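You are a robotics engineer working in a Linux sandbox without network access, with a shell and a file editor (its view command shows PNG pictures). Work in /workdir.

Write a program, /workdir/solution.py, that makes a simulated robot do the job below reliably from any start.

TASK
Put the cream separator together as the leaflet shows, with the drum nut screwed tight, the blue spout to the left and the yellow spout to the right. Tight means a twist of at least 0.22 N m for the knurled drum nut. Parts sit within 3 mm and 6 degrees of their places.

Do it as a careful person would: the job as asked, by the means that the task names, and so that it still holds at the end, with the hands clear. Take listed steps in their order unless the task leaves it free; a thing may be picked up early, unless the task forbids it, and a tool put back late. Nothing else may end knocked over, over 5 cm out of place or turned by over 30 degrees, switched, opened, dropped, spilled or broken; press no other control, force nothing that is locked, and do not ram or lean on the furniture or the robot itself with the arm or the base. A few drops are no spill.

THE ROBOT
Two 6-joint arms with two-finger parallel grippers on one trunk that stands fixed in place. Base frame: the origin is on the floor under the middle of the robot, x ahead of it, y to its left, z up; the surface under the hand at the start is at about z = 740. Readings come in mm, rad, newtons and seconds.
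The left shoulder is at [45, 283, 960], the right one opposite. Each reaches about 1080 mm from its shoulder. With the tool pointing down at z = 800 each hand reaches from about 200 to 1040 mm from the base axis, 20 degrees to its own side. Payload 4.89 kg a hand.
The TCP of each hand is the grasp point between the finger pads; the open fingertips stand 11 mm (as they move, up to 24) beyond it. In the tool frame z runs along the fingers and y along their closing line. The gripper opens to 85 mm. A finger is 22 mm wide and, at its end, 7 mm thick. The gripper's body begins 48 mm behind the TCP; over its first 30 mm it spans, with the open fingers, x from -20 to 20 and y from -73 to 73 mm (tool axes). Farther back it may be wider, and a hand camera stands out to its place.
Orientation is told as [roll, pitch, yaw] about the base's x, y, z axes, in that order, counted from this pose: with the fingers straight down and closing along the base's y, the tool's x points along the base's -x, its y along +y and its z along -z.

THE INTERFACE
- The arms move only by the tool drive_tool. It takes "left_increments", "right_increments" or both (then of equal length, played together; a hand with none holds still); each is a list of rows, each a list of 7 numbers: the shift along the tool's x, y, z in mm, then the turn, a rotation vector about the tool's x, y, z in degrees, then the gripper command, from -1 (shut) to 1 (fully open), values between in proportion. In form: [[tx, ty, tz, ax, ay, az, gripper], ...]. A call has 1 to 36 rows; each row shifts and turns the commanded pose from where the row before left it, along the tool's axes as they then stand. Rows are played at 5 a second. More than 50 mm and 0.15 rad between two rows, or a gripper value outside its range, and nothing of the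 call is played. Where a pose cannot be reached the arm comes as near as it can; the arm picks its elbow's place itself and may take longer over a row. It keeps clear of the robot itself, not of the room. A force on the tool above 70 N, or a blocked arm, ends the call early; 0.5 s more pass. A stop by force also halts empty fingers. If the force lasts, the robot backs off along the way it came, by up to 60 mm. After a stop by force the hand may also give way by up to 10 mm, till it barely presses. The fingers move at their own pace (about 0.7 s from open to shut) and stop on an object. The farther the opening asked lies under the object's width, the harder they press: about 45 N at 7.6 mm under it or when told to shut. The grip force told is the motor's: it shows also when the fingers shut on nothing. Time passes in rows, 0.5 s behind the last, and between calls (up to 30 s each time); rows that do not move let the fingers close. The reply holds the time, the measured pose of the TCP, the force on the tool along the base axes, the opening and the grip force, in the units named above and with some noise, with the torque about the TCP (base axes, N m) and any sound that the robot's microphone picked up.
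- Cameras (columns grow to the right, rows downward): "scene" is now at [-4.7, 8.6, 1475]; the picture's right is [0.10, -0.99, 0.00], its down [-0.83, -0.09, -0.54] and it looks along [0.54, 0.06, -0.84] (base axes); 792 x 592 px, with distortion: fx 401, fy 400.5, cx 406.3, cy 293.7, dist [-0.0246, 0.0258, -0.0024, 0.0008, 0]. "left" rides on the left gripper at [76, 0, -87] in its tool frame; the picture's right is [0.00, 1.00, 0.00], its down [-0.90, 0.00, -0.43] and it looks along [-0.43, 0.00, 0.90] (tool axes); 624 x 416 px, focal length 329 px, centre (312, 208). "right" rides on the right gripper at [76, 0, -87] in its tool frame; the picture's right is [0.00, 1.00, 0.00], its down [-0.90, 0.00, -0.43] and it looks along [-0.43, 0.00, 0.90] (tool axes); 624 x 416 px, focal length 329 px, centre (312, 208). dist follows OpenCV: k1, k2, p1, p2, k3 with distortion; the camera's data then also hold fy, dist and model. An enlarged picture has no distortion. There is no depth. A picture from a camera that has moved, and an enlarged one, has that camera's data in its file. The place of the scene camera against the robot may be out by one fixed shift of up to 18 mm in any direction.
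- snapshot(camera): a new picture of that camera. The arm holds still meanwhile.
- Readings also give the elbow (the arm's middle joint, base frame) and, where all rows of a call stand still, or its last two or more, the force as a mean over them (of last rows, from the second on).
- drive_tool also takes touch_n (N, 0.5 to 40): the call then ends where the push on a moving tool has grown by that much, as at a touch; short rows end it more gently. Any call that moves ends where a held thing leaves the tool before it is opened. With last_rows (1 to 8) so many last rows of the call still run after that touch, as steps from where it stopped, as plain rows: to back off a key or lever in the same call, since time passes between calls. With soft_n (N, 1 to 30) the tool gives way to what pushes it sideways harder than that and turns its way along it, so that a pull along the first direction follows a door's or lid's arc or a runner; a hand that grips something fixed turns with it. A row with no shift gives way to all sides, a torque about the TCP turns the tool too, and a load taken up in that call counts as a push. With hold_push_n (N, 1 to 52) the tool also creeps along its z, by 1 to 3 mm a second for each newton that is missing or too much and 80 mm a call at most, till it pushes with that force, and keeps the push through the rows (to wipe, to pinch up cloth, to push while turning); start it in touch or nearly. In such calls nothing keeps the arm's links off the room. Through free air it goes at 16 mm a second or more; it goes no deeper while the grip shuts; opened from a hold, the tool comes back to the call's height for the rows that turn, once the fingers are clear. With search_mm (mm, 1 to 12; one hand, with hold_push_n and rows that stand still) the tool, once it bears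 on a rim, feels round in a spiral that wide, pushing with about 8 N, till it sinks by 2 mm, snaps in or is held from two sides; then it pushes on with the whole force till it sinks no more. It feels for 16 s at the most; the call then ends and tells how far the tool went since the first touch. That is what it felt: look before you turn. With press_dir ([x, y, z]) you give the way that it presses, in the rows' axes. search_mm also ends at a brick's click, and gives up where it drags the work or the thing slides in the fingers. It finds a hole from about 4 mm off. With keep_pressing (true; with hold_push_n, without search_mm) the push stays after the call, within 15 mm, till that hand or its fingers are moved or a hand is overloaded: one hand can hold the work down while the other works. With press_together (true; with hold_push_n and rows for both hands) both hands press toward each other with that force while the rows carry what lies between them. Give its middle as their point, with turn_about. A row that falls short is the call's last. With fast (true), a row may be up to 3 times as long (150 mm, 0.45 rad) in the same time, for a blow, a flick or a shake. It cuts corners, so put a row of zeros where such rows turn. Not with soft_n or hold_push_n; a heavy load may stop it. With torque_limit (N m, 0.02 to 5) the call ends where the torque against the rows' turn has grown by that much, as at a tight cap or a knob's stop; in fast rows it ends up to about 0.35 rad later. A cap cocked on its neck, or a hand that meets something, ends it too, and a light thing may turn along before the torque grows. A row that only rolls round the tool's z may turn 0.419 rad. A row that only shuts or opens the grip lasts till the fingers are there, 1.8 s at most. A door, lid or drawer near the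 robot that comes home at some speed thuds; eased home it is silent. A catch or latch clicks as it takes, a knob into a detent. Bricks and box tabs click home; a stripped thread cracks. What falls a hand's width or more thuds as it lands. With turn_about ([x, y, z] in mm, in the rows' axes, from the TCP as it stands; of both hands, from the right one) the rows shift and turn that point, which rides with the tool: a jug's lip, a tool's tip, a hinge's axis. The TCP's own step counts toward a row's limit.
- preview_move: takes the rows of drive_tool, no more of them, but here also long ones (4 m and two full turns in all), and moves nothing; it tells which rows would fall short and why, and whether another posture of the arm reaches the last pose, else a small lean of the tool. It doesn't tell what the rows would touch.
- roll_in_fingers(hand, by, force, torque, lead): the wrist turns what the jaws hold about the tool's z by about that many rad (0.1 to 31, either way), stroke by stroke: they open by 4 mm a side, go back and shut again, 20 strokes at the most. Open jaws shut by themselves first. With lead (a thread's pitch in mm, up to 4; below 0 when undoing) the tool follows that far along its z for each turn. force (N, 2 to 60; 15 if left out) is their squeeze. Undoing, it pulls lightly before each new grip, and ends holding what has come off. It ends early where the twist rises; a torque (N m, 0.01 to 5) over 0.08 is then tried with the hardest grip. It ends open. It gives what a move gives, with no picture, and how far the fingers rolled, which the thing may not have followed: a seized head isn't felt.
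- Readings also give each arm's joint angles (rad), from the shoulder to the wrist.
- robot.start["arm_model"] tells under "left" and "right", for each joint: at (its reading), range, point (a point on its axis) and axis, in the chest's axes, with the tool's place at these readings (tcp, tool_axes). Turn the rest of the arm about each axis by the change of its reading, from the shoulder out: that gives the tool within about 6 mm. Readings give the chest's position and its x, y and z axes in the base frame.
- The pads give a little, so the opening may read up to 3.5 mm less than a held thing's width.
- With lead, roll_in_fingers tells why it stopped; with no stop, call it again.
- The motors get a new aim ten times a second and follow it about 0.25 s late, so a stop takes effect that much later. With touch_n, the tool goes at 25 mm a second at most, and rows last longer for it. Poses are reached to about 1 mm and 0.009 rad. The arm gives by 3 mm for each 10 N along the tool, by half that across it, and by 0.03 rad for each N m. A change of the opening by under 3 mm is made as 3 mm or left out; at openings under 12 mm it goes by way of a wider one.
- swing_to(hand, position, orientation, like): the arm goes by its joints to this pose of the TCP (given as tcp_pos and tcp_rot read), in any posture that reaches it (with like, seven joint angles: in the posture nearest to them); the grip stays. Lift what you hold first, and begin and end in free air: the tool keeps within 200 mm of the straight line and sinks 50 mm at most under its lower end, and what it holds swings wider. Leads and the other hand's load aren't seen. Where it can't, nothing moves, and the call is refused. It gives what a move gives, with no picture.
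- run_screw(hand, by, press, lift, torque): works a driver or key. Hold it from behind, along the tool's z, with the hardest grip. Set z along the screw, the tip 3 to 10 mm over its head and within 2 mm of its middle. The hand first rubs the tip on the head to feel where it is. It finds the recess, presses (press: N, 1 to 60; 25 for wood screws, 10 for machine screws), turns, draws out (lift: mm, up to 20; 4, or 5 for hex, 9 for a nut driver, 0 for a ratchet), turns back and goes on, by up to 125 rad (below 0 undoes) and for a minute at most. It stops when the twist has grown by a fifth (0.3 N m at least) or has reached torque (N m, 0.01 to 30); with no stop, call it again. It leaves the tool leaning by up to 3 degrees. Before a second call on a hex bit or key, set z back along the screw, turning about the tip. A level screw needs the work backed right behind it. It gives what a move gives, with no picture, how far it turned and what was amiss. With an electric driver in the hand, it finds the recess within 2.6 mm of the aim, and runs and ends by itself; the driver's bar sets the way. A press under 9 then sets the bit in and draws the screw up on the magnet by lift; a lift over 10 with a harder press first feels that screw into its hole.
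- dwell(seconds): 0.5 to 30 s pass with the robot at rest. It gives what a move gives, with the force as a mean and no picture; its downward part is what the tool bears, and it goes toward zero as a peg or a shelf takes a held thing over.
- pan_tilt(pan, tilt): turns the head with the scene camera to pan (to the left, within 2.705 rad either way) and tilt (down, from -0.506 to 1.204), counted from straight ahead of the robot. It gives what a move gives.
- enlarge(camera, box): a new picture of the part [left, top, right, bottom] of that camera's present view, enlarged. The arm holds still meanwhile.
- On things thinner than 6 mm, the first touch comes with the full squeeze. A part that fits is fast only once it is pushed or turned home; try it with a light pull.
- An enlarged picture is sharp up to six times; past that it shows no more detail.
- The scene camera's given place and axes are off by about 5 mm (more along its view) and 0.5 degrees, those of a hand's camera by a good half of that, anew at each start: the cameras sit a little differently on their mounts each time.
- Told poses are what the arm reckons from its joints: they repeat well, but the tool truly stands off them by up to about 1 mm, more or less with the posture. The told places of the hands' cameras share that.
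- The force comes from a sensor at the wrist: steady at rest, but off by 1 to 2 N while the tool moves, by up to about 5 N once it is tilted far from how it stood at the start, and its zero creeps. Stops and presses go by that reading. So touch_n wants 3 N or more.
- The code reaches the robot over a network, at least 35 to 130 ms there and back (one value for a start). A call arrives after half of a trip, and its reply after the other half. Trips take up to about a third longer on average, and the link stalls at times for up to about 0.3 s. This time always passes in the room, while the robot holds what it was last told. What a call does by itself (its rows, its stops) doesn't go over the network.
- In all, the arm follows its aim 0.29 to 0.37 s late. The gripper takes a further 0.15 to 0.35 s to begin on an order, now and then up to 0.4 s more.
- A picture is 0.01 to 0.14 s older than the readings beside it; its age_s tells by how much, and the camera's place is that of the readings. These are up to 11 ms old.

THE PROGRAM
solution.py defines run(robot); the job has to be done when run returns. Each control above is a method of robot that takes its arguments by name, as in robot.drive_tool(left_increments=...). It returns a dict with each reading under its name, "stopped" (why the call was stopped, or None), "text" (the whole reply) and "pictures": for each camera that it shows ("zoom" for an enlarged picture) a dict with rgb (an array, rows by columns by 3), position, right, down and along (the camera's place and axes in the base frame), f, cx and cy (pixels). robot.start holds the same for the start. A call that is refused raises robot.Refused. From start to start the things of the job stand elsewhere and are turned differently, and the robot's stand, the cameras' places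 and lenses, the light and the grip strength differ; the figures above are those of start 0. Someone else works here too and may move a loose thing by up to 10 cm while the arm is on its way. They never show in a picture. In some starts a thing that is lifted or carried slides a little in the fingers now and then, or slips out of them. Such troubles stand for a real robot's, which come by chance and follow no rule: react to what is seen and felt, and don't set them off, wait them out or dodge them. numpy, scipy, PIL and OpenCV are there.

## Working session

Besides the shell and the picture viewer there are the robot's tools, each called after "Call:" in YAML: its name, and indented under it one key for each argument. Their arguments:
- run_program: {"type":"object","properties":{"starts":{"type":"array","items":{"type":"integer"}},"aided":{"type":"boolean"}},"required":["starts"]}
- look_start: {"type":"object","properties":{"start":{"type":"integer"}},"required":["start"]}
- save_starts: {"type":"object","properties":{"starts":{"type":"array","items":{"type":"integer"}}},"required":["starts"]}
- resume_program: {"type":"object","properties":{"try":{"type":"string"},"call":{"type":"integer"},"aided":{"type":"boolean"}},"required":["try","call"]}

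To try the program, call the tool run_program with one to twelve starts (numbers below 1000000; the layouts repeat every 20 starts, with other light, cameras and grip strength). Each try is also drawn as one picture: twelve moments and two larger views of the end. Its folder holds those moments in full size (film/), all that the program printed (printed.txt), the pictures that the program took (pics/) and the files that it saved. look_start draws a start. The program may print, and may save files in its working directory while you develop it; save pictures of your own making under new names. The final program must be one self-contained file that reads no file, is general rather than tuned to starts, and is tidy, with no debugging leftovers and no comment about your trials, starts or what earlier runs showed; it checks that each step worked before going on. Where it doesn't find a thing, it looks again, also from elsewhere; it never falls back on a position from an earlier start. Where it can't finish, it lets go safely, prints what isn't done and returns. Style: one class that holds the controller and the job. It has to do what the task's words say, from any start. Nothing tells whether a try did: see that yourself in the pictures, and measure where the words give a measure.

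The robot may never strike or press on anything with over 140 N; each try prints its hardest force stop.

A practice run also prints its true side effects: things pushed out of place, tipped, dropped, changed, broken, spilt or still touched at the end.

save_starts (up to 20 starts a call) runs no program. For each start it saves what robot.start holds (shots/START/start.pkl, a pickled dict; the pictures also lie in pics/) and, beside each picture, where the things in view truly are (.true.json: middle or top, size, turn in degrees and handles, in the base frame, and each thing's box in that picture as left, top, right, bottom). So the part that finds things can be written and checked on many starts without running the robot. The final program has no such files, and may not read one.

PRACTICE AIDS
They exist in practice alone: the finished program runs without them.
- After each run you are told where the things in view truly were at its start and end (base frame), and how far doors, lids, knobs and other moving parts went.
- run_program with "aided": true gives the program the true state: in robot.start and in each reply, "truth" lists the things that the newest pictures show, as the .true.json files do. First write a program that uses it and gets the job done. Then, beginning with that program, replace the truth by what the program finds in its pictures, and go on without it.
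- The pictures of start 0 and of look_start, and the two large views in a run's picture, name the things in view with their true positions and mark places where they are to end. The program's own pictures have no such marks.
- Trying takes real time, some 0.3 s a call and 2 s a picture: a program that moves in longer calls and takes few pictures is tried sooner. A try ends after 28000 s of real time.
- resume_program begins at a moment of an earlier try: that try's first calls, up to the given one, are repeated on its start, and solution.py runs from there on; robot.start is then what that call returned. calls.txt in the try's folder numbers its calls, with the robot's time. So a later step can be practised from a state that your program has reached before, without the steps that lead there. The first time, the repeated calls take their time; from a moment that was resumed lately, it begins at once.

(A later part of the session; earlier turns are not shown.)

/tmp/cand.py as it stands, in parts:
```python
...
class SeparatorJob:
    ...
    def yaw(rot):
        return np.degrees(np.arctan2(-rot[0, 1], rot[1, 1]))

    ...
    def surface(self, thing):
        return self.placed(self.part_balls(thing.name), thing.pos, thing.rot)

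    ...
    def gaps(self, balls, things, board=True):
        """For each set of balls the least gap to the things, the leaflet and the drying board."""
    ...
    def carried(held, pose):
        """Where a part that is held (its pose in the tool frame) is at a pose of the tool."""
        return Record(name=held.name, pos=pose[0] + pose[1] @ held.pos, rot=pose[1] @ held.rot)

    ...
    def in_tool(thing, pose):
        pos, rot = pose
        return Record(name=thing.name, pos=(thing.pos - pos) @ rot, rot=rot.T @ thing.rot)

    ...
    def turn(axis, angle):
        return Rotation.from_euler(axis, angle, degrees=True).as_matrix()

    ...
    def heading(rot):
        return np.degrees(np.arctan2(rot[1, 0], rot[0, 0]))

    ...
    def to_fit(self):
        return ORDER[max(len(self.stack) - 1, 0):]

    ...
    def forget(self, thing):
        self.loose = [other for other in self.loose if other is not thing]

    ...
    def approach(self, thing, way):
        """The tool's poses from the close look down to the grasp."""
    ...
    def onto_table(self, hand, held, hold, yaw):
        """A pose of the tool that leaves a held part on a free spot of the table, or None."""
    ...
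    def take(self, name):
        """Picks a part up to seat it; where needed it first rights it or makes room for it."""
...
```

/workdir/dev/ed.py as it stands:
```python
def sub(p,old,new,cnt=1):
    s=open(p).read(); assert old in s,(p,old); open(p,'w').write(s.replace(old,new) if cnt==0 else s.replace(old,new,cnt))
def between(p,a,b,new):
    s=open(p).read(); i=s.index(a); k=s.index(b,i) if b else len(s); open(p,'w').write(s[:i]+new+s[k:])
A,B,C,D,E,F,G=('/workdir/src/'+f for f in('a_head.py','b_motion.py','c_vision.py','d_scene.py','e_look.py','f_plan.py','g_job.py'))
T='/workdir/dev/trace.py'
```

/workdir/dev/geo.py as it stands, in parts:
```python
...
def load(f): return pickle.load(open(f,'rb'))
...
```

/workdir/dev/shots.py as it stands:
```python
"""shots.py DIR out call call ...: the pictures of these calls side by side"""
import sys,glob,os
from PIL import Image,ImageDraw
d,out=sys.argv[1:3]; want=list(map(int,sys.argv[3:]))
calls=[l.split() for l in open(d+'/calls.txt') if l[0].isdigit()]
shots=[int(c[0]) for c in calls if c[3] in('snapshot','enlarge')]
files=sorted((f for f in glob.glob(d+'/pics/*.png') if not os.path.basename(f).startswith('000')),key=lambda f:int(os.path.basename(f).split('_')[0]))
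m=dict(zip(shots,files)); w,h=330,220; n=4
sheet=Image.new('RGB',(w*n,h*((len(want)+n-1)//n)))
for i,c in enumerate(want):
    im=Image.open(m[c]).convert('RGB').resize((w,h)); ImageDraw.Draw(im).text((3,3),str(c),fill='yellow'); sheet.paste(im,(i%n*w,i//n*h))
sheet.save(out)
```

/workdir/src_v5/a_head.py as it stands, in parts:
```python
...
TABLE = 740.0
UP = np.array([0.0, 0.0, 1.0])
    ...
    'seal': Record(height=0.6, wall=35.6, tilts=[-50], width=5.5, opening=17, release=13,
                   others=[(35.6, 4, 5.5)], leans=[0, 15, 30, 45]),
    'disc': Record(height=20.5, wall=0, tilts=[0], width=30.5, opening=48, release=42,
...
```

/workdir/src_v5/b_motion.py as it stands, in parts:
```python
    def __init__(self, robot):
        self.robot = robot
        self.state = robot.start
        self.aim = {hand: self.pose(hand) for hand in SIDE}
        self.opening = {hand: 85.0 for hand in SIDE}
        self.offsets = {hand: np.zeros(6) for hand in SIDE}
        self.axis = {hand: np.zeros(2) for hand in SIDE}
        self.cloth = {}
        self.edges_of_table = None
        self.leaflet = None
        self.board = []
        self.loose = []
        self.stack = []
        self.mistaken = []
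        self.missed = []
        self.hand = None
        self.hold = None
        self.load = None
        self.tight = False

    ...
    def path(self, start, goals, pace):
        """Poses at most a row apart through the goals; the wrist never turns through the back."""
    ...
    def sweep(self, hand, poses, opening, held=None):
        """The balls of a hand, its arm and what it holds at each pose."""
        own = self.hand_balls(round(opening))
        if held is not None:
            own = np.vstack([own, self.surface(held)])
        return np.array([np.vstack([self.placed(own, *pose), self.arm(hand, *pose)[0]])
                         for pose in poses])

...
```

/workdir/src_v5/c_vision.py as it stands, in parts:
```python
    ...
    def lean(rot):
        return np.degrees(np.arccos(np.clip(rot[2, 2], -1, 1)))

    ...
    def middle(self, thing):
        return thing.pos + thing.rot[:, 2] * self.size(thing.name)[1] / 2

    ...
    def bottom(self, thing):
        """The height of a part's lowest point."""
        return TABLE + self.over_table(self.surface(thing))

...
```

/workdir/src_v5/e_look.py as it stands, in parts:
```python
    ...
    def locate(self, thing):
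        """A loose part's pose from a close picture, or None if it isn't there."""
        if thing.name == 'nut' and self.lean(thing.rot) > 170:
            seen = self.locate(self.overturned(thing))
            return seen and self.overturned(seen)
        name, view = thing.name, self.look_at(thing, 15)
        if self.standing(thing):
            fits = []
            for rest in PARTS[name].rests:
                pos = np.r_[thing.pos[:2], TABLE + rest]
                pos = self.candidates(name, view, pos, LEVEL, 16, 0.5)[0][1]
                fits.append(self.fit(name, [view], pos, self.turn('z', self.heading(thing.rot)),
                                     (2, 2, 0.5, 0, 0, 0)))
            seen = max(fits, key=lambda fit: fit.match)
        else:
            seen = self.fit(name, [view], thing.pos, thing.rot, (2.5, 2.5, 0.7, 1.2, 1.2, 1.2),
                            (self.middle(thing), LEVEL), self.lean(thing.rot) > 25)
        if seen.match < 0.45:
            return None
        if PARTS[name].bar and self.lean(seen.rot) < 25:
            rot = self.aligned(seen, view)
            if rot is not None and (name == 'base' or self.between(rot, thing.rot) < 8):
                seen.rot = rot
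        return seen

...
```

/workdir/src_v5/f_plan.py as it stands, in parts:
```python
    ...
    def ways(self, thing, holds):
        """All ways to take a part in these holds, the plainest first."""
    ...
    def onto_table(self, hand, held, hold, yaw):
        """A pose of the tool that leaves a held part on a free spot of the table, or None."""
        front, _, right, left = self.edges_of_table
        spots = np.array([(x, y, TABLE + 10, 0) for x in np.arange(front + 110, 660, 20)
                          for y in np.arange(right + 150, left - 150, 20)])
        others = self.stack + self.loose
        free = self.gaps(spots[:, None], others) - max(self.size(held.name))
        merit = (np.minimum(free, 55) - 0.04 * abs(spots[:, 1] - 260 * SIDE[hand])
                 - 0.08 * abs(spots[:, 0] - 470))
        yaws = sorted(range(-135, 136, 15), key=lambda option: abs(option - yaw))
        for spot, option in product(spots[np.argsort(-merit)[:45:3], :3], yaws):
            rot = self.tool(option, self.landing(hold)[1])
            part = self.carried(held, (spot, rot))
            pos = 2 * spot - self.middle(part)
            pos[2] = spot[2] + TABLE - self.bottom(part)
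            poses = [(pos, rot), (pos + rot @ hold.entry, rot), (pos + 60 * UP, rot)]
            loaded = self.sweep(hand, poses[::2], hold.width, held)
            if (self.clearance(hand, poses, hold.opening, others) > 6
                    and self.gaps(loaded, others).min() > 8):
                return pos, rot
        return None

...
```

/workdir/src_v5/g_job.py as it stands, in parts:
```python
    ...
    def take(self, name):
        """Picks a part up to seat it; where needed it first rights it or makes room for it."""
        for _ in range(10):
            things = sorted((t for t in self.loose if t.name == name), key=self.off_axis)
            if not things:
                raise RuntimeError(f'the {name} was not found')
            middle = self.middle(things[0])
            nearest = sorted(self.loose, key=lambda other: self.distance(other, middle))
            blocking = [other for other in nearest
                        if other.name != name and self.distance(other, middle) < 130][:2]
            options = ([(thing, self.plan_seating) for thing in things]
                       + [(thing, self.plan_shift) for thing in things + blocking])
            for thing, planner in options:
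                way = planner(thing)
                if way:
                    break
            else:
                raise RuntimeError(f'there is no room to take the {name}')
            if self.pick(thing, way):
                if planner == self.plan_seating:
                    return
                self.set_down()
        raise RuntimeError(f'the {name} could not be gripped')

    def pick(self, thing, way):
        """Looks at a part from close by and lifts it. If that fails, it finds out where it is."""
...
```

```bash
cd /workdir
python3 - <<'E'
import numpy as np
c=[l.split() for l in open('/workdir/runs/049_start1051/calls.txt')]
t=0;out=[]
for x in c:
    d=float(x[1])-t;t=float(x[1])
    out.append(f"\n{x[0]}: " if x[3]=='preview_move' else 'E' if x[3]=='enlarge' else 'S' if x[3]=='snapshot' else ('R' if 'roll' in x[3] else '')+f'{d:.1f}')
print(' '.join(out)[700:])
E
```

```text
 1.8 1.9 E 1.5 1.7 4.3 E 1.1 4.9 1.3 2.1 1.4 E 
203:  4.1 E 1.8 1.8 E 1.3 1.7 4.9 E 1.1 4.4 1.3 1.8 1.5 E 
219:  3.7 E 1.7 2.1 E 1.5 1.7 4.6 E 1.1 6.5 1.3 1.9 1.5 E 
235:  3.5 E 1.8 2.0 E 1.5 1.7 3.9 E 1.6 1.9 R41.8 R43.4 R15.5 0.9 1.9 1.4 E 5.0 
255:  3.1 E 1.8 3.1 E 1.3 1.7 5.0 E 1.3 5.9 1.1 1.2 2.3 1.9 E 2.9 
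273:  3.9 E 1.7 2.5 E 1.3 1.7 4.6 E 1.2 4.2 1.0 1.3 1.7 1.9 E 4.0 
291:  2.9 E 2.0 2.4 E 2.1 1.9 3.6 E 1.1 3.1 1.4 1.7 1.7 E 
307:  3.7 E 1.8 2.1 E 1.5 1.6 3.8 E 1.1 3.2 1.7 1.6 2.1 E 
323:  4.7 E 1.8 4.2 E 1.3 1.7 5.6 E 1.2 2.4 1.3 2.0 1.7 E 
339:  3.9 E 1.8 2.4 E 1.9 1.7 4.2 E 1.2 5.2 1.4 1.7 2.1 E 2.6
```

```bash
cd /workdir; cat > dev/times.py <<'E'
import sys
c=[l.split() for l in open(sys.argv[1]+'/calls.txt')]
t=0;out=[]
for x in c:
    d=float(x[1])-t;t=float(x[1])
    if int(sys.argv[2])<=int(x[0])<=int(sys.argv[3]):
        out.append(f"\n{x[0]}: " if x[3]=='preview_move' else 'E' if x[3]=='enlarge' else 'S' if x[3]=='snapshot' else ('R' if 'roll' in x[3] else '')+f'{d:.1f}')
print(' '.join(out))
E
python3 dev/times.py runs/049_start1051 1 202; python3 dev/times.py runs/049_start1045 66 135
```

```text
1.3 2.3 S S 2.2 S S 2.3 S S 2.2 S S 3.2 
15:  4.3 E 
18:  4.3 E 
21:  4.3 E 
24:  3.7 E 
27:  1.9 E 4.5 
31:  4.3 E 
34:  4.2 E 
37:  4.2 E 
40:  3.5 E 
43:  1.9 E 20.9 
47:  3.1 E 3.2 3.3 S 4.9 1.5 
55:  4.8 E 
58:  2.5 E 4.0 3.3 S 3.7 1.5 
66:  2.7 E 
69:  2.5 E 3.4 
73:  4.1 E 1.8 3.1 E 1.6 1.7 3.1 E 1.2 3.3 1.3 1.9 1.4 E 3.8 
90:  5.9 E 2.1 1.6 E 1.3 1.7 3.3 E 1.2 6.5 1.2 2.7 2.5 E 
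106:  3.3 E 1.8 1.6 E 1.9 1.7 3.1 E 1.2 5.8 1.7 2.1 1.5 E 
122:  3.0 E 1.7 1.9 E 1.9 1.7 3.3 E 1.1 5.7 1.3 2.1 2.1 E 4.3 
139:  4.5 E 1.8 1.7 E 1.5 1.7 3.8 E 1.1 5.6 1.3 2.0 1.5 E 
155:  3.3 E 1.7 1.9 E 1.5 1.7 3.7 E 1.1 5.5 1.3 2.1 1.4 E 
171:  3.7 E 1.7 1.7 E 1.5 1.7 4.1 E 1.1 5.0 1.3 2.0 1.5 E 
187:  3.9 E 1.8 1.9 E 1.5 1.7 4.3 E 1.1 4.9 1.3 2.1 1.4 E

66:  5.6 E 2.1 1.9 E 1.4 1.7 1.9 1.6 2.1 1.3 2.6 S S 2.4 S S 2.2 S S 2.1 S S 14.0 
91:  2.7 E 3.2 E 
96:  5.5 E 2.3 1.9 E 1.8 1.7 3.6 E 2.2 3.9 2.1 E 1.2 3.4 1.9 E 1.2 3.5 2.0 6.6 3.4 1.1 3.2 1.5 4.9 S S 2.3 S S 2.3 S S 2.2 S S 15.4 
135: 
```

```bash
cd /workdir; cat > dev/probe.py <<'E'
def run(robot):
    print(robot.start['text'][:900])
    r=robot.snapshot(camera='scene'); robot.snapshot(camera='left'); r=robot.snapshot(camera='right')
    r=robot.snapshot(camera='left')
    for t in r.get('truth') or []:
        if any(k in t['name'] for k in('seal','base','motor')): print(t['name'],t['centre'],t['yaw'],t['tilt'])
E
cp dev/probe.py solution.py; sed -n 105,117p runs/049_start1045/calls.txt
```

```text
105 175.1 s enlarge
106 177.3 s drive_tool
107 181.2 s drive_tool
108 183.3 s drive_tool
109 183.4 s enlarge
110 184.6 s drive_tool
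111 188.0 s drive_tool
112 189.9 s drive_tool
113 190.0 s enlarge
114 191.2 s drive_tool
115 194.7 s drive_tool
116 196.7 s drive_tool
117 203.3 s drive_tool
```

Call:
resume_program:
  try: "049_start1045"
  call: 111
  aided: true

```text
start 1045: the program ran to its end; ended at 188 s after 4 calls; force stops 0; side effects: sep seal is still touched; sep drum is still touched; picture: runs/050_start1045/film.png
truly, at the start (base frame, mm): separator motor middle [520.0, 150.0, 792.0], turned -90.0 degrees; drum base middle [368.0, -38.0, 799.0], turned -90.0 degrees; rubber seal middle [332.0, 220.0, 759.0], turned -95.0 degrees; cone disc middle [471.0, 5.0, 753.0], turned -85.0 degrees; cone disc middle [550.0, -17.0, 753.0], turned -95.0 degrees; cone disc middle [501.0, -164.0, 753.0], turned -87.0 degrees; cone disc middle [669.0, 109.0, 753.0], turned -98.0 degrees; cone disc middle [664.0, 8.0, 753.0], turned -98.0 degrees; cone disc middle [622.0, -120.0, 753.0], turned -25.0 degrees; parting disc middle [436.0, -373.0, 755.0], turned 139.0 degrees; drum hood middle [607.0, -349.0, 786.0], turned -91.0 degrees; skim milk spout middle [373.0, 514.0, 777.0], turned 82.0 degrees; cream spout middle [383.0, -204.0, 763.0], turned -92.0 degrees; float chamber middle [533.0, 371.0, 771.0], turned -89.0 degrees; float middle [691.0, 214.0, 752.0], turned -46.0 degrees; milk bowl middle [625.0, 568.0, 781.0], turned 91.0 degrees
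truly, at the end (base frame, mm): separator motor middle [520.0, 150.0, 792.0], turned -90.0 degrees; drum base middle [519.0, 151.0, 873.0], turned -90.0 degrees; rubber seal middle [521.0, 151.0, 886.0], turned -70.0 degrees; cone disc middle [471.0, 5.0, 753.0], turned -85.0 degrees; cone disc middle [550.0, -17.0, 753.0], turned -95.0 degrees; cone disc middle [501.0, -164.0, 753.0], turned -87.0 degrees; cone disc middle [669.0, 109.0, 753.0], turned -98.0 degrees; cone disc middle [664.0, 8.0, 753.0], turned -98.0 degrees; cone disc middle [622.0, -120.0, 753.0], turned -25.0 degrees; parting disc middle [436.0, -373.0, 755.0], turned 139.0 degrees; drum hood middle [607.0, -349.0, 786.0], turned -91.0 degrees; skim milk spout middle [373.0, 514.0, 777.0], turned 82.0 degrees; cream spout middle [383.0, -204.0, 763.0], turned -92.0 degrees; float chamber middle [533.0, 371.0, 771.0], turned -89.0 degrees; float middle [691.0, 214.0, 752.0], turned -46.0 degrees; milk stopper middle [339.0, 306.0, 796.0], turned -95.0 degrees
clock: 188.0
left_tcp_pos: [506.8, 117.5, 909.5]
left_tcp_rot: [0.005, 0.649, -0.489]
left_wrist_force: [-1.5, 2.6, -0.4]
left_moment: [-0.31, 0.0, 0.16]
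left_width: 5.6
left_finger_force: 28.6
left_joint angles: [0.377, 0.578, 0.0, 1.396, 1.328, 1.644, -0.089]
left_elbow: [273.0, 328.0, 1316.1]
right_tcp_pos: [430.6, -370.1, 1100.2]
right_tcp_rot: [-0.002, 0.0, 0.002]
right_wrist_force: [-0.1, 0.5, 0.8]
right_moment: [-0.07, -0.01, 0.03]
right_width: 85.2
right_finger_force: 0.0
right_joint angles: [-0.232, -0.342, 0.0, 1.958, 1.618, 1.573, -0.232]
right_elbow: [-76.9, -381.1, 1360.0]
left joints allow a turn about the tool's z of: [2.967, -3.142]
chest position: [-0.1, -0.0, 960.0]
chest axes: [[1.0, 0.0, 0.0001], [0.0, 1.0, 0.0], [-0.0001, 0.0, 1.0]]
head pan, tilt: [0.19, 0.949]
stopped in row 14 (left hand): the force on the tool changed by as much as was asked; the commanded pose n
separator motor [520.0, 150.0, 792.0] -90.0 0
drum base [519.0, 151.0, 873.0] -90.0 0
rubber seal [521.0, 151.0, 886.0] -70.0 3
```

Call:
resume_program:
  try: "049_start1051"
  call: 64
  aided: true

```text
start 1051: the program ran to its end; ended at 112 s after 4 calls; force stops 1, the hardest at 70 N; side effects: none; picture: runs/051_start1051/film.png
truly, at the start (base frame, mm): separator motor middle [452.0, 115.0, 792.0], turned 175.0 degrees; drum base middle [336.0, -54.0, 799.0], turned -93.0 degrees; rubber seal middle [293.0, 132.0, 759.0], turned -88.0 degrees; cone disc middle [486.0, -23.0, 753.0], turned -82.0 degrees; cone disc middle [458.0, -102.0, 753.0], turned 96.0 degrees; cone disc middle [455.0, -180.0, 753.0], turned -90.0 degrees; cone disc middle [608.0, 79.0, 753.0], turned -141.0 degrees; cone disc middle [588.0, -54.0, 753.0], turned -153.0 degrees; cone disc middle [624.0, -166.0, 753.0], turned -85.0 degrees; parting disc middle [548.0, -308.0, 755.0], turned 36.0 degrees; drum hood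 middle [445.0, -267.0, 786.0], turned -86.0 degrees; skim milk spout middle [409.0, 531.0, 777.0], turned 105.0 degrees; cream spout middle [306.0, -220.0, 763.0], turned -96.0 degrees; float chamber middle [489.0, 291.0, 771.0], turned -92.0 degrees; float middle [366.0, 315.0, 752.0], turned -91.0 degrees; milk bowl middle [630.0, 526.0, 781.0], turned -160.0 degrees
truly, at the end (base frame, mm): separator motor middle [452.0, 113.0, 792.0], turned -91.0 degrees; drum base middle [336.0, -54.0, 799.0], turned -93.0 degrees; rubber seal middle [293.0, 132.0, 759.0], turned -88.0 degrees; cone disc middle [486.0, -23.0, 753.0], turned -82.0 degrees; cone disc middle [458.0, -102.0, 753.0], turned 96.0 degrees; cone disc middle [455.0, -180.0, 753.0], turned -90.0 degrees; cone disc middle [608.0, 79.0, 753.0], turned -141.0 degrees; cone disc middle [588.0, -54.0, 753.0], turned -153.0 degrees; cone disc middle [624.0, -166.0, 753.0], turned -85.0 degrees; parting disc middle [548.0, -308.0, 755.0], turned 36.0 degrees; drum hood middle [445.0, -267.0, 786.0], turned -86.0 degrees; skim milk spout middle [409.0, 531.0, 777.0], turned 105.0 degrees; cream spout middle [306.0, -220.0, 763.0], turned -96.0 degrees; float chamber middle [489.0, 291.0, 771.0], turned -92.0 degrees; float middle [366.0, 315.0, 752.0], turned -91.0 degrees; milk bowl middle [630.0, 526.0, 781.0], turned -160.0 degrees
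clock: 112.0
left_tcp_pos: [451.6, 114.5, 830.5]
left_tcp_rot: [0.0, 0.003, -0.386]
left_wrist_force: [0.0, 0.6, 0.0]
left_moment: [-0.08, 0.02, 0.02]
left_width: 73.1
left_finger_force: 0.2
left_joint angles: [0.389, 0.288, 0.0, 2.133, 2.417, 1.571, 0.003]
left_elbow: [169.0, 368.1, 1368.2]
right_tcp_pos: [430.9, -370.5, 1099.4]
right_tcp_rot: [0.002, -0.002, -0.002]
right_wrist_force: [-0.4, 0.4, 0.1]
right_moment: [-0.08, -0.05, -0.01]
right_width: 85.3
right_finger_force: 0.0
right_joint angles: [-0.234, -0.342, 0.0, 1.962, 1.621, 1.569, -0.234]
right_elbow: [-77.0, -380.1, 1359.9]
left joints allow a turn about the tool's z of: [2.967, -2.967]
chest position: [-0.1, -0.0, 960.1]
chest axes: [[1.0, 0.0, 0.0], [0.0, 1.0, 0.0], [0.0, 0.0, 1.0]]
head pan, tilt: [0.22, 0.997]
stops so far: 1, the hardest at 70 N
stopped in row 16 (left hand): the force on the tool passed its limit at 70 
separator motor [452.0, 113.0, 792.0] -91.0 0
drum base [336.0, -54.0, 799.0] -93.0 0
rubber seal [293.0, 132.0, 759.0] -88.0 0
```

```bash
cd /workdir
cat > solution.py <<'E'
def run(robot):
    print(robot.start['text'][850:])
    robot.snapshot(camera='left')
E
python3 - <<'E'
import sys; sys.path.insert(0,'/workdir/dev')
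from ed import *
sub(A,"others=[(35.6, 4, 5.5)], leans","others=[(35.6, 4, 5.5), (34.7, 6, 7)], leans")
sub(A,"        self.missed = []\n","        self.missed = []\n        self.keep_out = (np.zeros(2), 0)\n")
sub(E,"""        if seen.match < 0.45:
            return None
""","""        if seen.match < 0.45:
            return None
        seen.pos[2] += max(TABLE - self.bottom(seen), 0)
""")
sub(F,"""                          for y in np.arange(right + 150, left - 150, 20)])
        others = self.stack + self.loose
""","""                          for y in np.arange(right + 150, left - 150, 20)])
        crowded, radius = self.keep_out
        spots = spots[np.linalg.norm(spots[:, :2] - crowded, axis=1) >= radius]
        others = self.stack + self.loose
""")
sub(F,"""            poses = [(pos, rot), (pos + rot @ hold.entry, rot), (pos + 60 * UP, rot)]
            loaded = self.sweep(hand, poses[::2], hold.width, held)
""","""            out = pos + rot @ hold.entry
            poses = [(p, rot) for p in (pos, pos + 60 * UP, out, out - 65 * hold.usual * rot[:, 2])]
            loaded = self.sweep(hand, poses[:2], hold.width, held)
""")
sub(G,"""            for thing, planner in options:
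                way = planner(thing)
""","""            for thing, planner in options:
                # A part that is moved only to make room has to go well farther off.
                upright = planner == self.plan_shift and self.lean(thing.rot) < 25
                radius = np.linalg.norm(self.middle(thing) - middle) + 80
                self.keep_out = middle[:2], radius if upright else 0
                way = planner(thing)
""")
E
cat > dev/mk.sh <<'E'
#!/bin/bash
# mk.sh OUT: the final build, written elsewhere
cd /workdir
cat src/a_head.py src/b_motion.py <(echo) src/c_vision.py <(echo) src/d_scene.py <(echo) src/e_look.py src/f_plan.py src/g_job.py | awk 'NF==0{b++;next}{n=(b>0)?((($0~/^(class|def) /))?2:1):0; for(i=0;i<n;i++)print ""; b=0; print}' > $1
python3 -m py_compile $1 && awk 'length>100{print "LONG",FNR}' $1
E
chmod +x dev/mk.sh; dev/mk.sh /tmp/cand.py; nproc
```

```text
2Traceback (most recent call last):
  File "<stdin>", line 4, in <module>
  File "/workdir/dev/ed.py", line 2, in sub
    s=open(p).read(); assert old in s,(p,old); open(p,'w').write(s.replace(old,new) if cnt==0 else s.replace(old,new,cnt))
                             ^^^^^^^^
AssertionError: ('/workdir/src/a_head.py', '        self.missed = []\n')
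```

```bash
cd /workdir; grep -n "self.missed = \[\]" src/*.py; grep -n "34.7" src/*.py; python3 - <<'E'
import sys; sys.path.insert(0,'/workdir/dev')
from ed import *
sub(B,"        self.missed = []\n","        self.missed = []\n        self.keep_out = (np.zeros(2), 0)\n")
sub(E,"""        if seen.match < 0.45:
            return None
""","""        if seen.match < 0.45:
            return None
        seen.pos[2] += max(TABLE - self.bottom(seen), 0)
""")
sub(F,"""                          for y in np.arange(right + 150, left - 150, 20)])
        others = self.stack + self.loose
""","""                          for y in np.arange(right + 150, left - 150, 20)])
        crowded, radius = self.keep_out
        spots = spots[np.linalg.norm(spots[:, :2] - crowded, axis=1) >= radius]
        others = self.stack + self.loose
""")
sub(F,"""            poses = [(pos, rot), (pos + rot @ hold.entry, rot), (pos + 60 * UP, rot)]
            loaded = self.sweep(hand, poses[::2], hold.width, held)
""","""            out = pos + rot @ hold.entry
            poses = [(p, rot) for p in (pos, pos + 60 * UP, out, out - 65 * hold.usual * rot[:, 2])]
            loaded = self.sweep(hand, poses[:2], hold.width, held)
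""")
sub(G,"""            for thing, planner in options:
                way = planner(thing)
""","""            for thing, planner in options:
                # A part that is moved only to make room has to go well farther off.
                upright = planner == self.plan_shift and self.lean(thing.rot) < 25
                radius = np.linalg.norm(self.middle(thing) - middle) + 80
                self.keep_out = middle[:2], radius if upright else 0
                way = planner(thing)
""")
E
dev/mk.sh /tmp/cand.py; diff final_048.py /tmp/cand.py | grep -c '^>' ; cat solution.py
```

```text
src/b_motion.py:15:        self.missed = []
src/g_job.py:47:        self.missed = []
src/a_head.py:130:                   others=[(35.6, 4, 5.5), (34.7, 6, 7)], leans=[0, 15, 30, 45]),
12
def run(robot):
    print(robot.start['text'][850:])
    robot.snapshot(camera='left')
```

Call:
resume_program:
  try: "049_start1051"
  call: 64
  aided: true

```text
start 1051: the program ran to its end; ended at 112 s after 1 calls; force stops 1, the hardest at 70 N; side effects: none; picture: runs/052_start1051/film.png
truly, at the start (base frame, mm): separator motor middle [452.0, 115.0, 792.0], turned 175.0 degrees; drum base middle [336.0, -54.0, 799.0], turned -93.0 degrees; rubber seal middle [293.0, 132.0, 759.0], turned -88.0 degrees; cone disc middle [486.0, -23.0, 753.0], turned -82.0 degrees; cone disc middle [458.0, -102.0, 753.0], turned 96.0 degrees; cone disc middle [455.0, -180.0, 753.0], turned -90.0 degrees; cone disc middle [608.0, 79.0, 753.0], turned -141.0 degrees; cone disc middle [588.0, -54.0, 753.0], turned -153.0 degrees; cone disc middle [624.0, -166.0, 753.0], turned -85.0 degrees; parting disc middle [548.0, -308.0, 755.0], turned 36.0 degrees; drum hood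 middle [445.0, -267.0, 786.0], turned -86.0 degrees; skim milk spout middle [409.0, 531.0, 777.0], turned 105.0 degrees; cream spout middle [306.0, -220.0, 763.0], turned -96.0 degrees; float chamber middle [489.0, 291.0, 771.0], turned -92.0 degrees; float middle [366.0, 315.0, 752.0], turned -91.0 degrees; milk bowl middle [630.0, 526.0, 781.0], turned -160.0 degrees
truly, at the end (base frame, mm): separator motor middle [452.0, 113.0, 792.0], turned -91.0 degrees; drum base middle [336.0, -54.0, 799.0], turned -93.0 degrees; rubber seal middle [293.0, 132.0, 759.0], turned -88.0 degrees; cone disc middle [486.0, -23.0, 753.0], turned -82.0 degrees; cone disc middle [458.0, -102.0, 753.0], turned 96.0 degrees; cone disc middle [455.0, -180.0, 753.0], turned -90.0 degrees; cone disc middle [608.0, 79.0, 753.0], turned -141.0 degrees; cone disc middle [588.0, -54.0, 753.0], turned -153.0 degrees; cone disc middle [624.0, -166.0, 753.0], turned -85.0 degrees; parting disc middle [548.0, -308.0, 755.0], turned 36.0 degrees; drum hood middle [445.0, -267.0, 786.0], turned -86.0 degrees; skim milk spout middle [409.0, 531.0, 777.0], turned 105.0 degrees; cream spout middle [306.0, -220.0, 763.0], turned -96.0 degrees; float chamber middle [489.0, 291.0, 771.0], turned -92.0 degrees; float middle [366.0, 315.0, 752.0], turned -91.0 degrees; milk bowl middle [630.0, 526.0, 781.0], turned -160.0 degrees
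nd): the force on the tool passed its limit at 70 N (the readings are from after the stop); the commanded pose is now the measured one
```

```bash
cd /workdir; cat > dev/t48.py <<'E'
"""t48.py PROGRAM name seed n: the planner's take loop, dry, for a part lying upright at random free places"""
import sys,pickle,glob,time,importlib.util,numpy as np
from types import SimpleNamespace as R
sp=importlib.util.spec_from_file_location('s',sys.argv[1]); S=importlib.util.module_from_spec(sp); sp.loader.exec_module(S)
np.set_printoptions(suppress=True,precision=0)
def rec(v):
    if isinstance(v,dict) and '__rec' in v: return R(**{k:rec(x) for k,x in v['__rec'].items()})
    return [rec(x) for x in v] if isinstance(v,list) else v
class J(S.SeparatorJob):
    def __init__(s): s.missed=[]; s.keep_out=(np.zeros(2),0); s.log=[]
    def use(s,h): s.hand=h
    def reachable(s,h,g): return True
    def pick(s,thing,way):
        s.hold=way.hold; g=s.approach(thing,way)[-1]; s.load=s.in_tool(thing,g); s.aim[s.hand]=g; s.forget(thing); s.was=thing.pos[:2].copy(); return True
    def set_down(s):
        r=s.onto_table(s.hand,s.load,s.hold,s.yaw(s.aim[s.hand][1]))
        if r is None: raise RuntimeError('no room to put down')
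        p=s.carried(s.load,r); p.pos[2]=740; p.rot=s.turn('z',s.heading(p.rot)); s.loose.append(p); s.log.append(f'{p.name[:5]}{s.was}->{p.pos[:2]}t{s.hold.tilt}'); s.load=None
name=sys.argv[2]; rng=np.random.default_rng(int(sys.argv[3]))
dirs=[d for d in sorted(glob.glob('runs/034_*')+glob.glob('runs/042_*')+glob.glob('runs/045_*')) if len(glob.glob(d+'/state_c*'))>16]
cases=[('runs/042_start45',(470,634))] if name=='seal' else []
cases+=[(rng.choice(dirs),None) for _ in range(int(sys.argv[4]))]
tally={}
for d,xy in cases:
    for f in sorted(glob.glob(d+'/state_c*')):
        j=J(); vars(j).update({k:rec(v) for k,v in pickle.load(open(f,'rb')).items()})
        if j.to_fit()[0]==name: break
    part=next(t for t in j.loose if t.name==name); j.forget(part); j.load=None
    fr,bk,rt,lf=j.edges_of_table; part.rot=j.turn('z',rng.uniform(0,360))
    while True:
        part.pos=np.r_[xy or (rng.uniform(fr+45,760),rng.uniform(rt+60,lf-60)),740.]
        if xy or j.gaps(j.surface(part)[None],j.stack+j.loose)[0]>0: break
    j.loose=[t for t in j.loose if t.name!=name]+[part]; at=part.pos[:2].copy(); t=time.time()
    try: j.take(name); res=f'ok{len(j.log)}'
    except RuntimeError as e: res='FAIL'; j.log.append(str(e))
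    tally[res]=tally.get(res,0)+1
    if res not in('ok0','ok1') or xy: print(d[-7:],at,res,*j.log[:4],j.log[-1] if len(j.log)>4 else '',f'{time.time()-t:.0f}s',flush=True)
print(sys.argv[1],name,tally)
E
(timeout 550 python3 dev/t48.py final_048.py seal 1 40 > /tmp/a.txt 2>&1 &  timeout 550 python3 dev/t48.py /tmp/cand.py seal 1 40 > /tmp/b.txt 2>&1; wait); cut -c1-220 /tmp/a.txt; echo; cut -c1-220 /tmp/b.txt
```

```text
start45 [470. 634.] FAIL blue [370. 486.]->[370. 495.]t0 blue [370. 495.]->[370. 495.]t0 blue [370. 495.]->[370. 495.]t0 blue [370. 495.]->[370. 495.]t0 the seal could not be gripped 6s
start39 [ 729. -409.] FAIL there is no room to take the seal  0s
final_048.py seal {'FAIL': 2, 'ok0': 30, 'ok1': 9}

start45 [470. 634.] ok1 seal[470. 634.]->[450. 275.]t0  1s
start39 [ 729. -409.] FAIL there is no room to take the seal  0s
/tmp/cand.py seal {'ok1': 10, 'ok0': 30, 'FAIL': 1}
```

```bash
cd /workdir
python3 - <<'E'
s=open('dev/t48.py').read()
s=s.replace("""p=s.carried(s.load,r); p.pos[2]=740; p.rot=s.turn('z',s.heading(p.rot)); s.loose.append(p);""","""p=s.carried(s.load,r)
        if s.lean(p.rot)<70: p.pos[2]=740; p.rot=s.turn('z',s.heading(p.rot))
        s.loose.append(p);""")
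s=s.replace("""part.rot=j.turn('z',rng.uniform(0,360))
""","""lean=float(sys.argv[5]) if len(sys.argv)>5 else 0; part.rot=j.turn('z',rng.uniform(0,360))@j.turn('y',lean)
""")
s=s.replace("""rng.uniform(fr+45,760),rng.uniform(rt+60,lf-60)),740.]
""","""rng.uniform(fr+45,700),rng.uniform(rt+100,lf-100)),740.]; part.pos[2]+=740-j.bottom(part)
""")
s=s.replace("if res not in('ok0','ok1') or xy:","if res=='FAIL':").replace("print(sys.argv[1],name,tally)","print(sys.argv[1],name,lean,dict(sorted(tally.items())))")
open('dev/t48.py','w').write(s)
E
cat > /tmp/all.sh <<'E'
cd /workdir
for spec in "base 0" "base 90" "seal 0" "disc 0" "disc 117" "disc 180" "parting_disc 117" "hood 0" "hood 90" "nut 0" "nut 90" "blue_spout 0" "yellow_spout 0" "chamber 123" "float 0" "float 180" "stopper 90"; do set -- $spec; timeout 200 python3 dev/t48.py $P "${1/_/ }" 2 20 $2 2>&1 | cut -c1-200; done
E
export OMP_NUM_THREADS=1 OPENBLAS_NUM_THREADS=1; (P=final_048.py bash /tmp/all.sh > /tmp/a.txt & P=/tmp/cand.py bash /tmp/all.sh > /tmp/b.txt; wait); grep final_048 /tmp/a.txt; echo; cat /tmp/b.txt
```

```text
final_048.py base 0.0 {'ok0': 18, 'ok1': 2}
final_048.py base 90.0 {'ok1': 20}
final_048.py seal 0.0 {'FAIL': 1, 'ok0': 17, 'ok1': 2, 'ok2': 1}
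final_048.py disc 0.0 {'ok0': 16, 'ok1': 4}
final_048.py disc 117.0 {'FAIL': 1, 'ok1': 16, 'ok2': 2, 'ok3': 1}
final_048.py disc 180.0 {'ok2': 18, 'ok3': 2}
final_048.py parting disc 117.0 {'ok1': 16, 'ok2': 3, 'ok3': 1}
final_048.py hood 0.0 {'ok0': 20}
final_048.py hood 90.0 {'FAIL': 1, 'ok1': 18, 'ok3': 1}
final_048.py nut 0.0 {'ok0': 17, 'ok1': 3}
final_048.py nut 90.0 {'FAIL': 1, 'ok1': 19}
final_048.py blue spout 0.0 {'ok0': 20}
final_048.py yellow spout 0.0 {'ok0': 19, 'ok1': 1}
final_048.py chamber 123.0 {'ok1': 19, 'ok2': 1}
final_048.py float 0.0 {'FAIL': 1, 'ok0': 18, 'ok1': 1}
final_048.py float 180.0 {'FAIL': 20}
final_048.py stopper 90.0 {'FAIL': 5, 'ok0': 13, 'ok1': 2}

/tmp/cand.py base 0.0 {'ok0': 18, 'ok1': 2}
/tmp/cand.py base 90.0 {'ok1': 20}
/tmp/cand.py seal 0.0 {'ok0': 17, 'ok1': 4}
/tmp/cand.py disc 0.0 {'ok0': 16, 'ok1': 4}
start31 [410.   6.] FAIL there is no room to take the disc  0s
/tmp/cand.py disc 117.0 {'FAIL': 1, 'ok1': 16, 'ok2': 2, 'ok3': 1}
/tmp/cand.py disc 180.0 {'ok2': 18, 'ok3': 2}
/tmp/cand.py parting disc 117.0 {'ok1': 16, 'ok2': 3, 'ok3': 1}
/tmp/cand.py hood 0.0 {'ok0': 20}
start39 [ 604. -381.] FAIL there is no room to take the hood  0s
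/tmp/cand.py hood 90.0 {'FAIL': 1, 'ok1': 18, 'ok3': 1}
/tmp/cand.py nut 0.0 {'ok0': 17, 'ok1': 3}
start32 [368. 376.] FAIL stopp[388. 305.]->[600. -90.]t0 blue [458. 492.]->[460. 590.]t0 there is no room to take the nut  1s
/tmp/cand.py nut 90.0 {'FAIL': 1, 'ok1': 19}
/tmp/cand.py blue spout 0.0 {'ok0': 20}
/tmp/cand.py yellow spout 0.0 {'ok0': 19, 'ok1': 1}
/tmp/cand.py chamber 123.0 {'ok1': 19, 'ok2': 1}
start22 [557. -17.] FAIL there is no room to take the float  1s
/tmp/cand.py float 0.0 {'FAIL': 1, 'ok0': 18, 'ok1': 1}
start38 [394.  77.] FAIL there is no room to take the float  0s
start31 [426. 298.] FAIL there is no room to take the float  0s
start22 [557. -17.] FAIL there is no room to take the float  0s
start31 [376. 617.] FAIL there is no room to take the float  0s
start33 [ 562. -282.] FAIL there is no room to take the float  0s
start38 [413. 569.] FAIL there is no room to take the float  0s
start33 [632. 309.] FAIL there is no room to take the float  0s
start22 [482. 201.] FAIL there is no room to take the float  0s
start32 [506. 586.] FAIL bowl[668. 530.]->[460. -70.]t0 there is no room to take the float  0s
start35 [622.  98.] FAIL there is no room to take the float  0s
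start38 [ 418. -285.] FAIL there is no room to take the float  0s
start37 [460. 661.] FAIL there is no room to take the float  0s
art1024 [616.  46.] FAIL there is no room to take the float  0s
start24 [ 398. -193.] FAIL there is no room to take the float  0s
start39 [ 305. -373.] FAIL there is no room to take the float  0s
start20 [290.  43.] FAIL there is no room to take the float  0s
start35 [671. 373.] FAIL bowl[543. 511.]->[410. 445.]t0 there is no room to take the float  0s
start31 [552. 213.] FAIL there is no room to take the float  0s
start24 [443. 616.] FAIL bowl[643. 592.]->[480. -60.]t0 there is no room to take the float  0s
start36 [ 345. -127.] FAIL there is no room to take the float  0s
/tmp/cand.py float 180.0 {'FAIL': 20}
start31 [426. 298.] FAIL there is no room to take the stopper  0s
start22 [557. -17.] FAIL there is no room to take the stopper  0s
start22 [540.  -1.] FAIL there is no room to take the stopper  1s
start38 [519. 360.] FAIL there is no room to take the stopper  0s
start31 [457. 284.] FAIL there is no room to take the stopper  0s
/tmp/cand.py stopper 90.0 {'FAIL': 5, 'ok0': 13, 'ok1': 2}
```

```bash
cd /workdir; export OMP_NUM_THREADS=1 OPENBLAS_NUM_THREADS=1; run(){ for spec in "$@"; do set -- $spec; timeout 200 python3 dev/t48.py /tmp/cand.py "${1/_/ }" 3 20 $2 2>&1 | tail -1| cut -c1-200; done; }; (run "float 145" "float 90" "chamber 180" "hood 115" "parting_disc 180" > /tmp/a.txt & run "blue_spout 150" "yellow_spout 160" "bowl 0" "bowl 21" "chamber 0" "base 70" "stopper 0" > /tmp/b.txt; wait); cat /tmp/a.txt /tmp/b.txt; cat dev/drop.py | head -30; grep -h "recognise" runs/0[2-4]*/log.txt | grep -v None | sed -E 's/.*-> <([a-z ]+) \[[^]]*\] h[-0-9.]+ l([0-9]+).*/\1 \2/' | sort | uniq -c | awk '{printf "%s; ", $0}'
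```

```text
/tmp/cand.py float 145.0 {'FAIL': 4, 'ok1': 16}
/tmp/cand.py float 90.0 {'FAIL': 1, 'ok1': 19}
/tmp/cand.py chamber 180.0 {'FAIL': 20}
/tmp/cand.py hood 115.0 {'FAIL': 1, 'ok1': 18, 'ok2': 1}
/tmp/cand.py parting disc 180.0 {'ok2': 18, 'ok3': 2}
/tmp/cand.py blue spout 150.0 {'FAIL': 20}
/tmp/cand.py yellow spout 160.0 {'FAIL': 20}
/tmp/cand.py bowl 0.0 {'ok0': 20}
/tmp/cand.py bowl 21.0 {'ok0': 17, 'ok1': 3}
/tmp/cand.py chamber 0.0 {'ok0': 19, 'ok1': 1}
/tmp/cand.py base 70.0 {'ok1': 20}
/tmp/cand.py stopper 0.0 {'ok0': 20}

def run(robot):
    job=Traced(robot)
    job.take_stock(job.find_motor()); job.save_state()
    for g in GRIPS.values(): g.on='motor'
    job.releases=lambda hand,held,yaw: iter([(job.stack[0].pos+300*UP,job.tool())])
    rng=np.random.default_rng(int(job.stack[0].pos[0]))
    for name in ['bowl','yellow spout','hood','disc','disc','disc','disc','parting disc','nut','seal','float','stopper']:
        thing=None
        for h in ((50,120,220) if name not in('disc','parting disc') else (100,200)):
            try:
                if thing is not None: keep=[t for t in job.loose if t.name==name and t is not thing]; job.loose=[t for t in job.loose if not any(t is k for k in keep)]
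                else: keep=[]
                job.take(name); job.loose+=keep
                hand=job.hand; thing=job.taken[0]; pos,rot=job.aim[hand]
                ob=job.obstacles(); best=None
                for _ in range(300):
                    p=thing.pos[:2]+rng.uniform(-130,130,2)
                    if not(360<p[0]<640 and abs(p[1])<560): continue
                    g=(np.hypot(*(ob[:,:2]-p).T)-ob[:,2]).min()
                    if best is None or g>best[0]: best=g,p
                a=rng.uniform(0,6.28); d=np.array([np.cos(a),np.sin(a),0])
                end=np.r_[best[1],TABLE+h]-rot@job.load.pos
                job.move({hand:job.route(hand,job.aim[hand],(end-60*d,rot),job.load)},35)
                moving=job.clearance(hand,[(end+k*d,rot) for k in(-60,-30,0,30)],60,job.obstacles(),job.load)>8
                if moving:
                    poses=[(end+k*d,rot) for k in(-60,-30,0,30)]
                    rows=job.rows(hand,job.aim[hand],poses)
                    for r in rows: r[6]=(GRIPS[name].width+14)/42.5-1
                    job.call('drive_tool',**{hand+'_increments':rows}); job.aim[hand]=job.pose(hand)
      1 base 108;       1 blue spout 18;       1 blue spout 6;       6 chamber 123;       1 disc 81;       3 disc 95;       5 float 89;       1 float 90;       1 hood 0;       2 hood 107;       4 hood 108;       1 hood 109;       1 hood 117;       1 hood 118;       1 hood 94;       4 nut 77;       1 nut 80;       1 nut 82;       3 nut 89;       4 nut 90;       1 parting disc 83;       1 seal 13;       1 stopper 88; 
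```

```bash
cd /workdir; cat > solution.py <<'E'
import numpy as np
def run(robot):
    r=robot.start if 'left_tcp_rot' in robot.start else robot.dwell(seconds=0.5)
    first=np.degrees(r['left_tcp_rot'][2]); sweep=-18-first; print('first',first,'sweep',sweep,r['left_tcp_pos'])
    yaws=np.r_[np.linspace(first,first+sweep,12),first+sweep-5*np.arange(4)]
    for d in np.diff(np.r_[first,yaws]):
        r=robot.drive_tool(left_increments=[[0,0,0,0,0,-d,73/42.5-1]])
        print(round(np.degrees(r['left_tcp_rot'][2]),1),r['left_tcp_pos'],r['left_wrist_force'],r['left_moment'],r['left_width'],r['stopped'] or '')
    robot.snapshot(camera='left')
E
```

```text
(no output)
```

Call:
resume_program:
  try: "049_start1051"
  call: 63
  aided: true

```text
start 1051: the program ran to its end; ended at 123 s after 17 calls; force stops 0; side effects: none; picture: runs/053_start1051/film.png
truly, at the start (base frame, mm): separator motor middle [452.0, 115.0, 792.0], turned 175.0 degrees; drum base middle [336.0, -54.0, 799.0], turned -93.0 degrees; rubber seal middle [293.0, 132.0, 759.0], turned -88.0 degrees; cone disc middle [486.0, -23.0, 753.0], turned -82.0 degrees; cone disc middle [458.0, -102.0, 753.0], turned 96.0 degrees; cone disc middle [455.0, -180.0, 753.0], turned -90.0 degrees; cone disc middle [608.0, 79.0, 753.0], turned -141.0 degrees; cone disc middle [588.0, -54.0, 753.0], turned -153.0 degrees; cone disc middle [624.0, -166.0, 753.0], turned -85.0 degrees; parting disc middle [548.0, -308.0, 755.0], turned 36.0 degrees; drum hood middle [445.0, -267.0, 786.0], turned -86.0 degrees; skim milk spout middle [409.0, 531.0, 777.0], turned 105.0 degrees; cream spout middle [306.0, -220.0, 763.0], turned -96.0 degrees; float chamber middle [489.0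, 291.0, 771.0], turned -92.0 degrees; float middle [366.0, 315.0, 752.0], turned -91.0 degrees; milk bowl middle [630.0, 526.0, 781.0], turned -160.0 degrees
truly, at the end (base frame, mm): separator motor middle [451.0, 113.0, 792.0], turned -90.0 degrees; drum base middle [336.0, -54.0, 799.0], turned -93.0 degrees; rubber seal middle [293.0, 132.0, 759.0], turned -88.0 degrees; cone disc middle [486.0, -23.0, 753.0], turned -82.0 degrees; cone disc middle [458.0, -102.0, 753.0], turned 96.0 degrees; cone disc middle [455.0, -180.0, 753.0], turned -90.0 degrees; cone disc middle [608.0, 79.0, 753.0], turned -141.0 degrees; cone disc middle [588.0, -54.0, 753.0], turned -153.0 degrees; cone disc middle [624.0, -166.0, 753.0], turned -85.0 degrees; parting disc middle [548.0, -308.0, 755.0], turned 36.0 degrees; drum hood middle [445.0, -267.0, 786.0], turned -86.0 degrees; skim milk spout middle [409.0, 531.0, 777.0], turned 105.0 degrees; cream spout middle [306.0, -220.0, 763.0], turned -96.0 degrees; float chamber middle [489.0, 291.0, 771.0], turned -92.0 degrees; float middle [366.0, 315.0, 752.0], turned -91.0 degrees; milk bowl middle [630.0, 526.0, 781.0], turned -160.0 degrees
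first -70.93217503719592 sweep 52.93217503719592 [452.1, 114.6, 829.4]
-70.9 [452.1, 114.7, 829.5] [0.1, 0.0, 0.4] [0.02, 0.01, 0.03] 73.1 
-66.3 [452.0, 114.6, 829.5] [-0.1, 0.4, 0.1] [-0.06, -0.01, 0.03] 73.1 
-61.4 [452.0, 114.6, 829.5] [0.3, 0.4, 0.2] [-0.05, 0.06, 0.03] 73.1 
-56.7 [452.0, 114.6, 829.5] [0.4, 0.3, 0.3] [-0.02, 0.06, 0.02] 73.1 
-53.7 [451.8, 114.7, 829.9] [0.0, 1.2, 1.5] [0.0, 0.04, -0.97] 73.7 
-49.2 [451.6, 114.6, 830.6] [-3.1, 0.8, 4.0] [0.01, 0.03, -1.17] 73.7 
-44.7 [452.0, 114.6, 831.3] [-2.4, 1.3, 4.6] [-0.01, -0.04, -1.29] 73.7 
-39.7 [451.7, 114.6, 831.7] [-1.6, 1.6, 6.1] [-0.18, 0.13, -1.21] 73.7 
-35.0 [452.0, 114.5, 831.8] [-1.1, 1.4, 6.0] [-0.05, 0.08, -1.36] 73.7 
-30.3 [451.8, 114.2, 831.8] [-1.9, 2.3, 6.8] [-0.01, 0.01, -1.72] 73.7 
-25.1 [451.9, 114.3, 831.7] [-0.7, 1.4, 6.2] [0.0, 0.05, -1.22] 73.7 
-20.9 [451.6, 114.1, 831.7] [-3.2, 1.8, 7.0] [-0.08, 0.09, -1.42] 73.7 
-20.9 [451.6, 114.1, 831.7] [-3.4, 1.6, 6.9] [-0.11, 0.1, -1.41] 73.9 
-23.0 [452.7, 114.4, 829.5] [-0.4, 0.4, 0.1] [-0.05, -0.06, 0.01] 73.1 
-28.3 [452.5, 114.4, 829.5] [-0.1, 0.2, 0.1] [-0.03, 0.01, 0.02] 73.1 
-33.1 [452.5, 114.4, 829.6] [0.0, 0.2, 0.0] [0.01, 0.01, 0.01] 73.1
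```

```bash
cd /workdir; cat > solution.py <<'E'
import numpy as np
def run(robot):
    r=robot.start if 'left_tcp_rot' in robot.start else robot.dwell(seconds=0.5)
    home=np.array(r['left_tcp_pos']); g=73/42.5-1
    def go(yaws,rises,**k):
        nonlocal r
        now=np.degrees(r['left_tcp_rot'][2]); z=r['left_tcp_pos'][2]-home[2]
        rows=[[0,0,-float(dz),0,0,-float(d),g] for d,dz in zip(np.diff(np.r_[now,yaws]),np.diff(np.r_[z,rises]))]
        r=robot.drive_tool(left_increments=rows,**k); return r['stopped']
    tally={}
    for i in range(24):
        variant='AABB'[i%4]; sense=1 if i%2==0 else -1
        first,last=(-71,-18) if sense>0 else (-1,-54+18-36+0)
        first,last=(-71,-18) if sense>0 else (0+35,-18)
        now=np.degrees(r['left_tcp_rot'][2]); n=int(abs(first-now)/8)+2
        go([now]*3,[4,8,12]); go(np.linspace(now,first,n),[12]*n); go([first]*5,[8,4,2,0,0]); go([first],[0])
        push=np.linspace(first,last,12)
        if variant=='A': yaws=np.r_[push,last-5*sense*np.arange(4)]; rises=np.zeros(16)
        else: yaws=np.r_[push,last-sense*np.array([0,1,2,3,5,10,15])]; rises=np.r_[np.zeros(13),0.7,1.4,2,2,2,2]
        s=go(yaws,rises,touch_n=20)
        print(variant,sense,round(np.degrees(r['left_tcp_rot'][2]),1),r['left_tcp_pos'],(s or 'free')[:75])
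        now=np.degrees(r['left_tcp_rot'][2])
        if s:
            n=int(abs(last-now)/5)+2; go(np.r_[np.linspace(now,last,n),last,last-3*sense,last-8*sense,last-15*sense],np.r_[np.zeros(n+1),2,2,2])
    robot.snapshot(camera='left')
E
```

```text
(no output)
```

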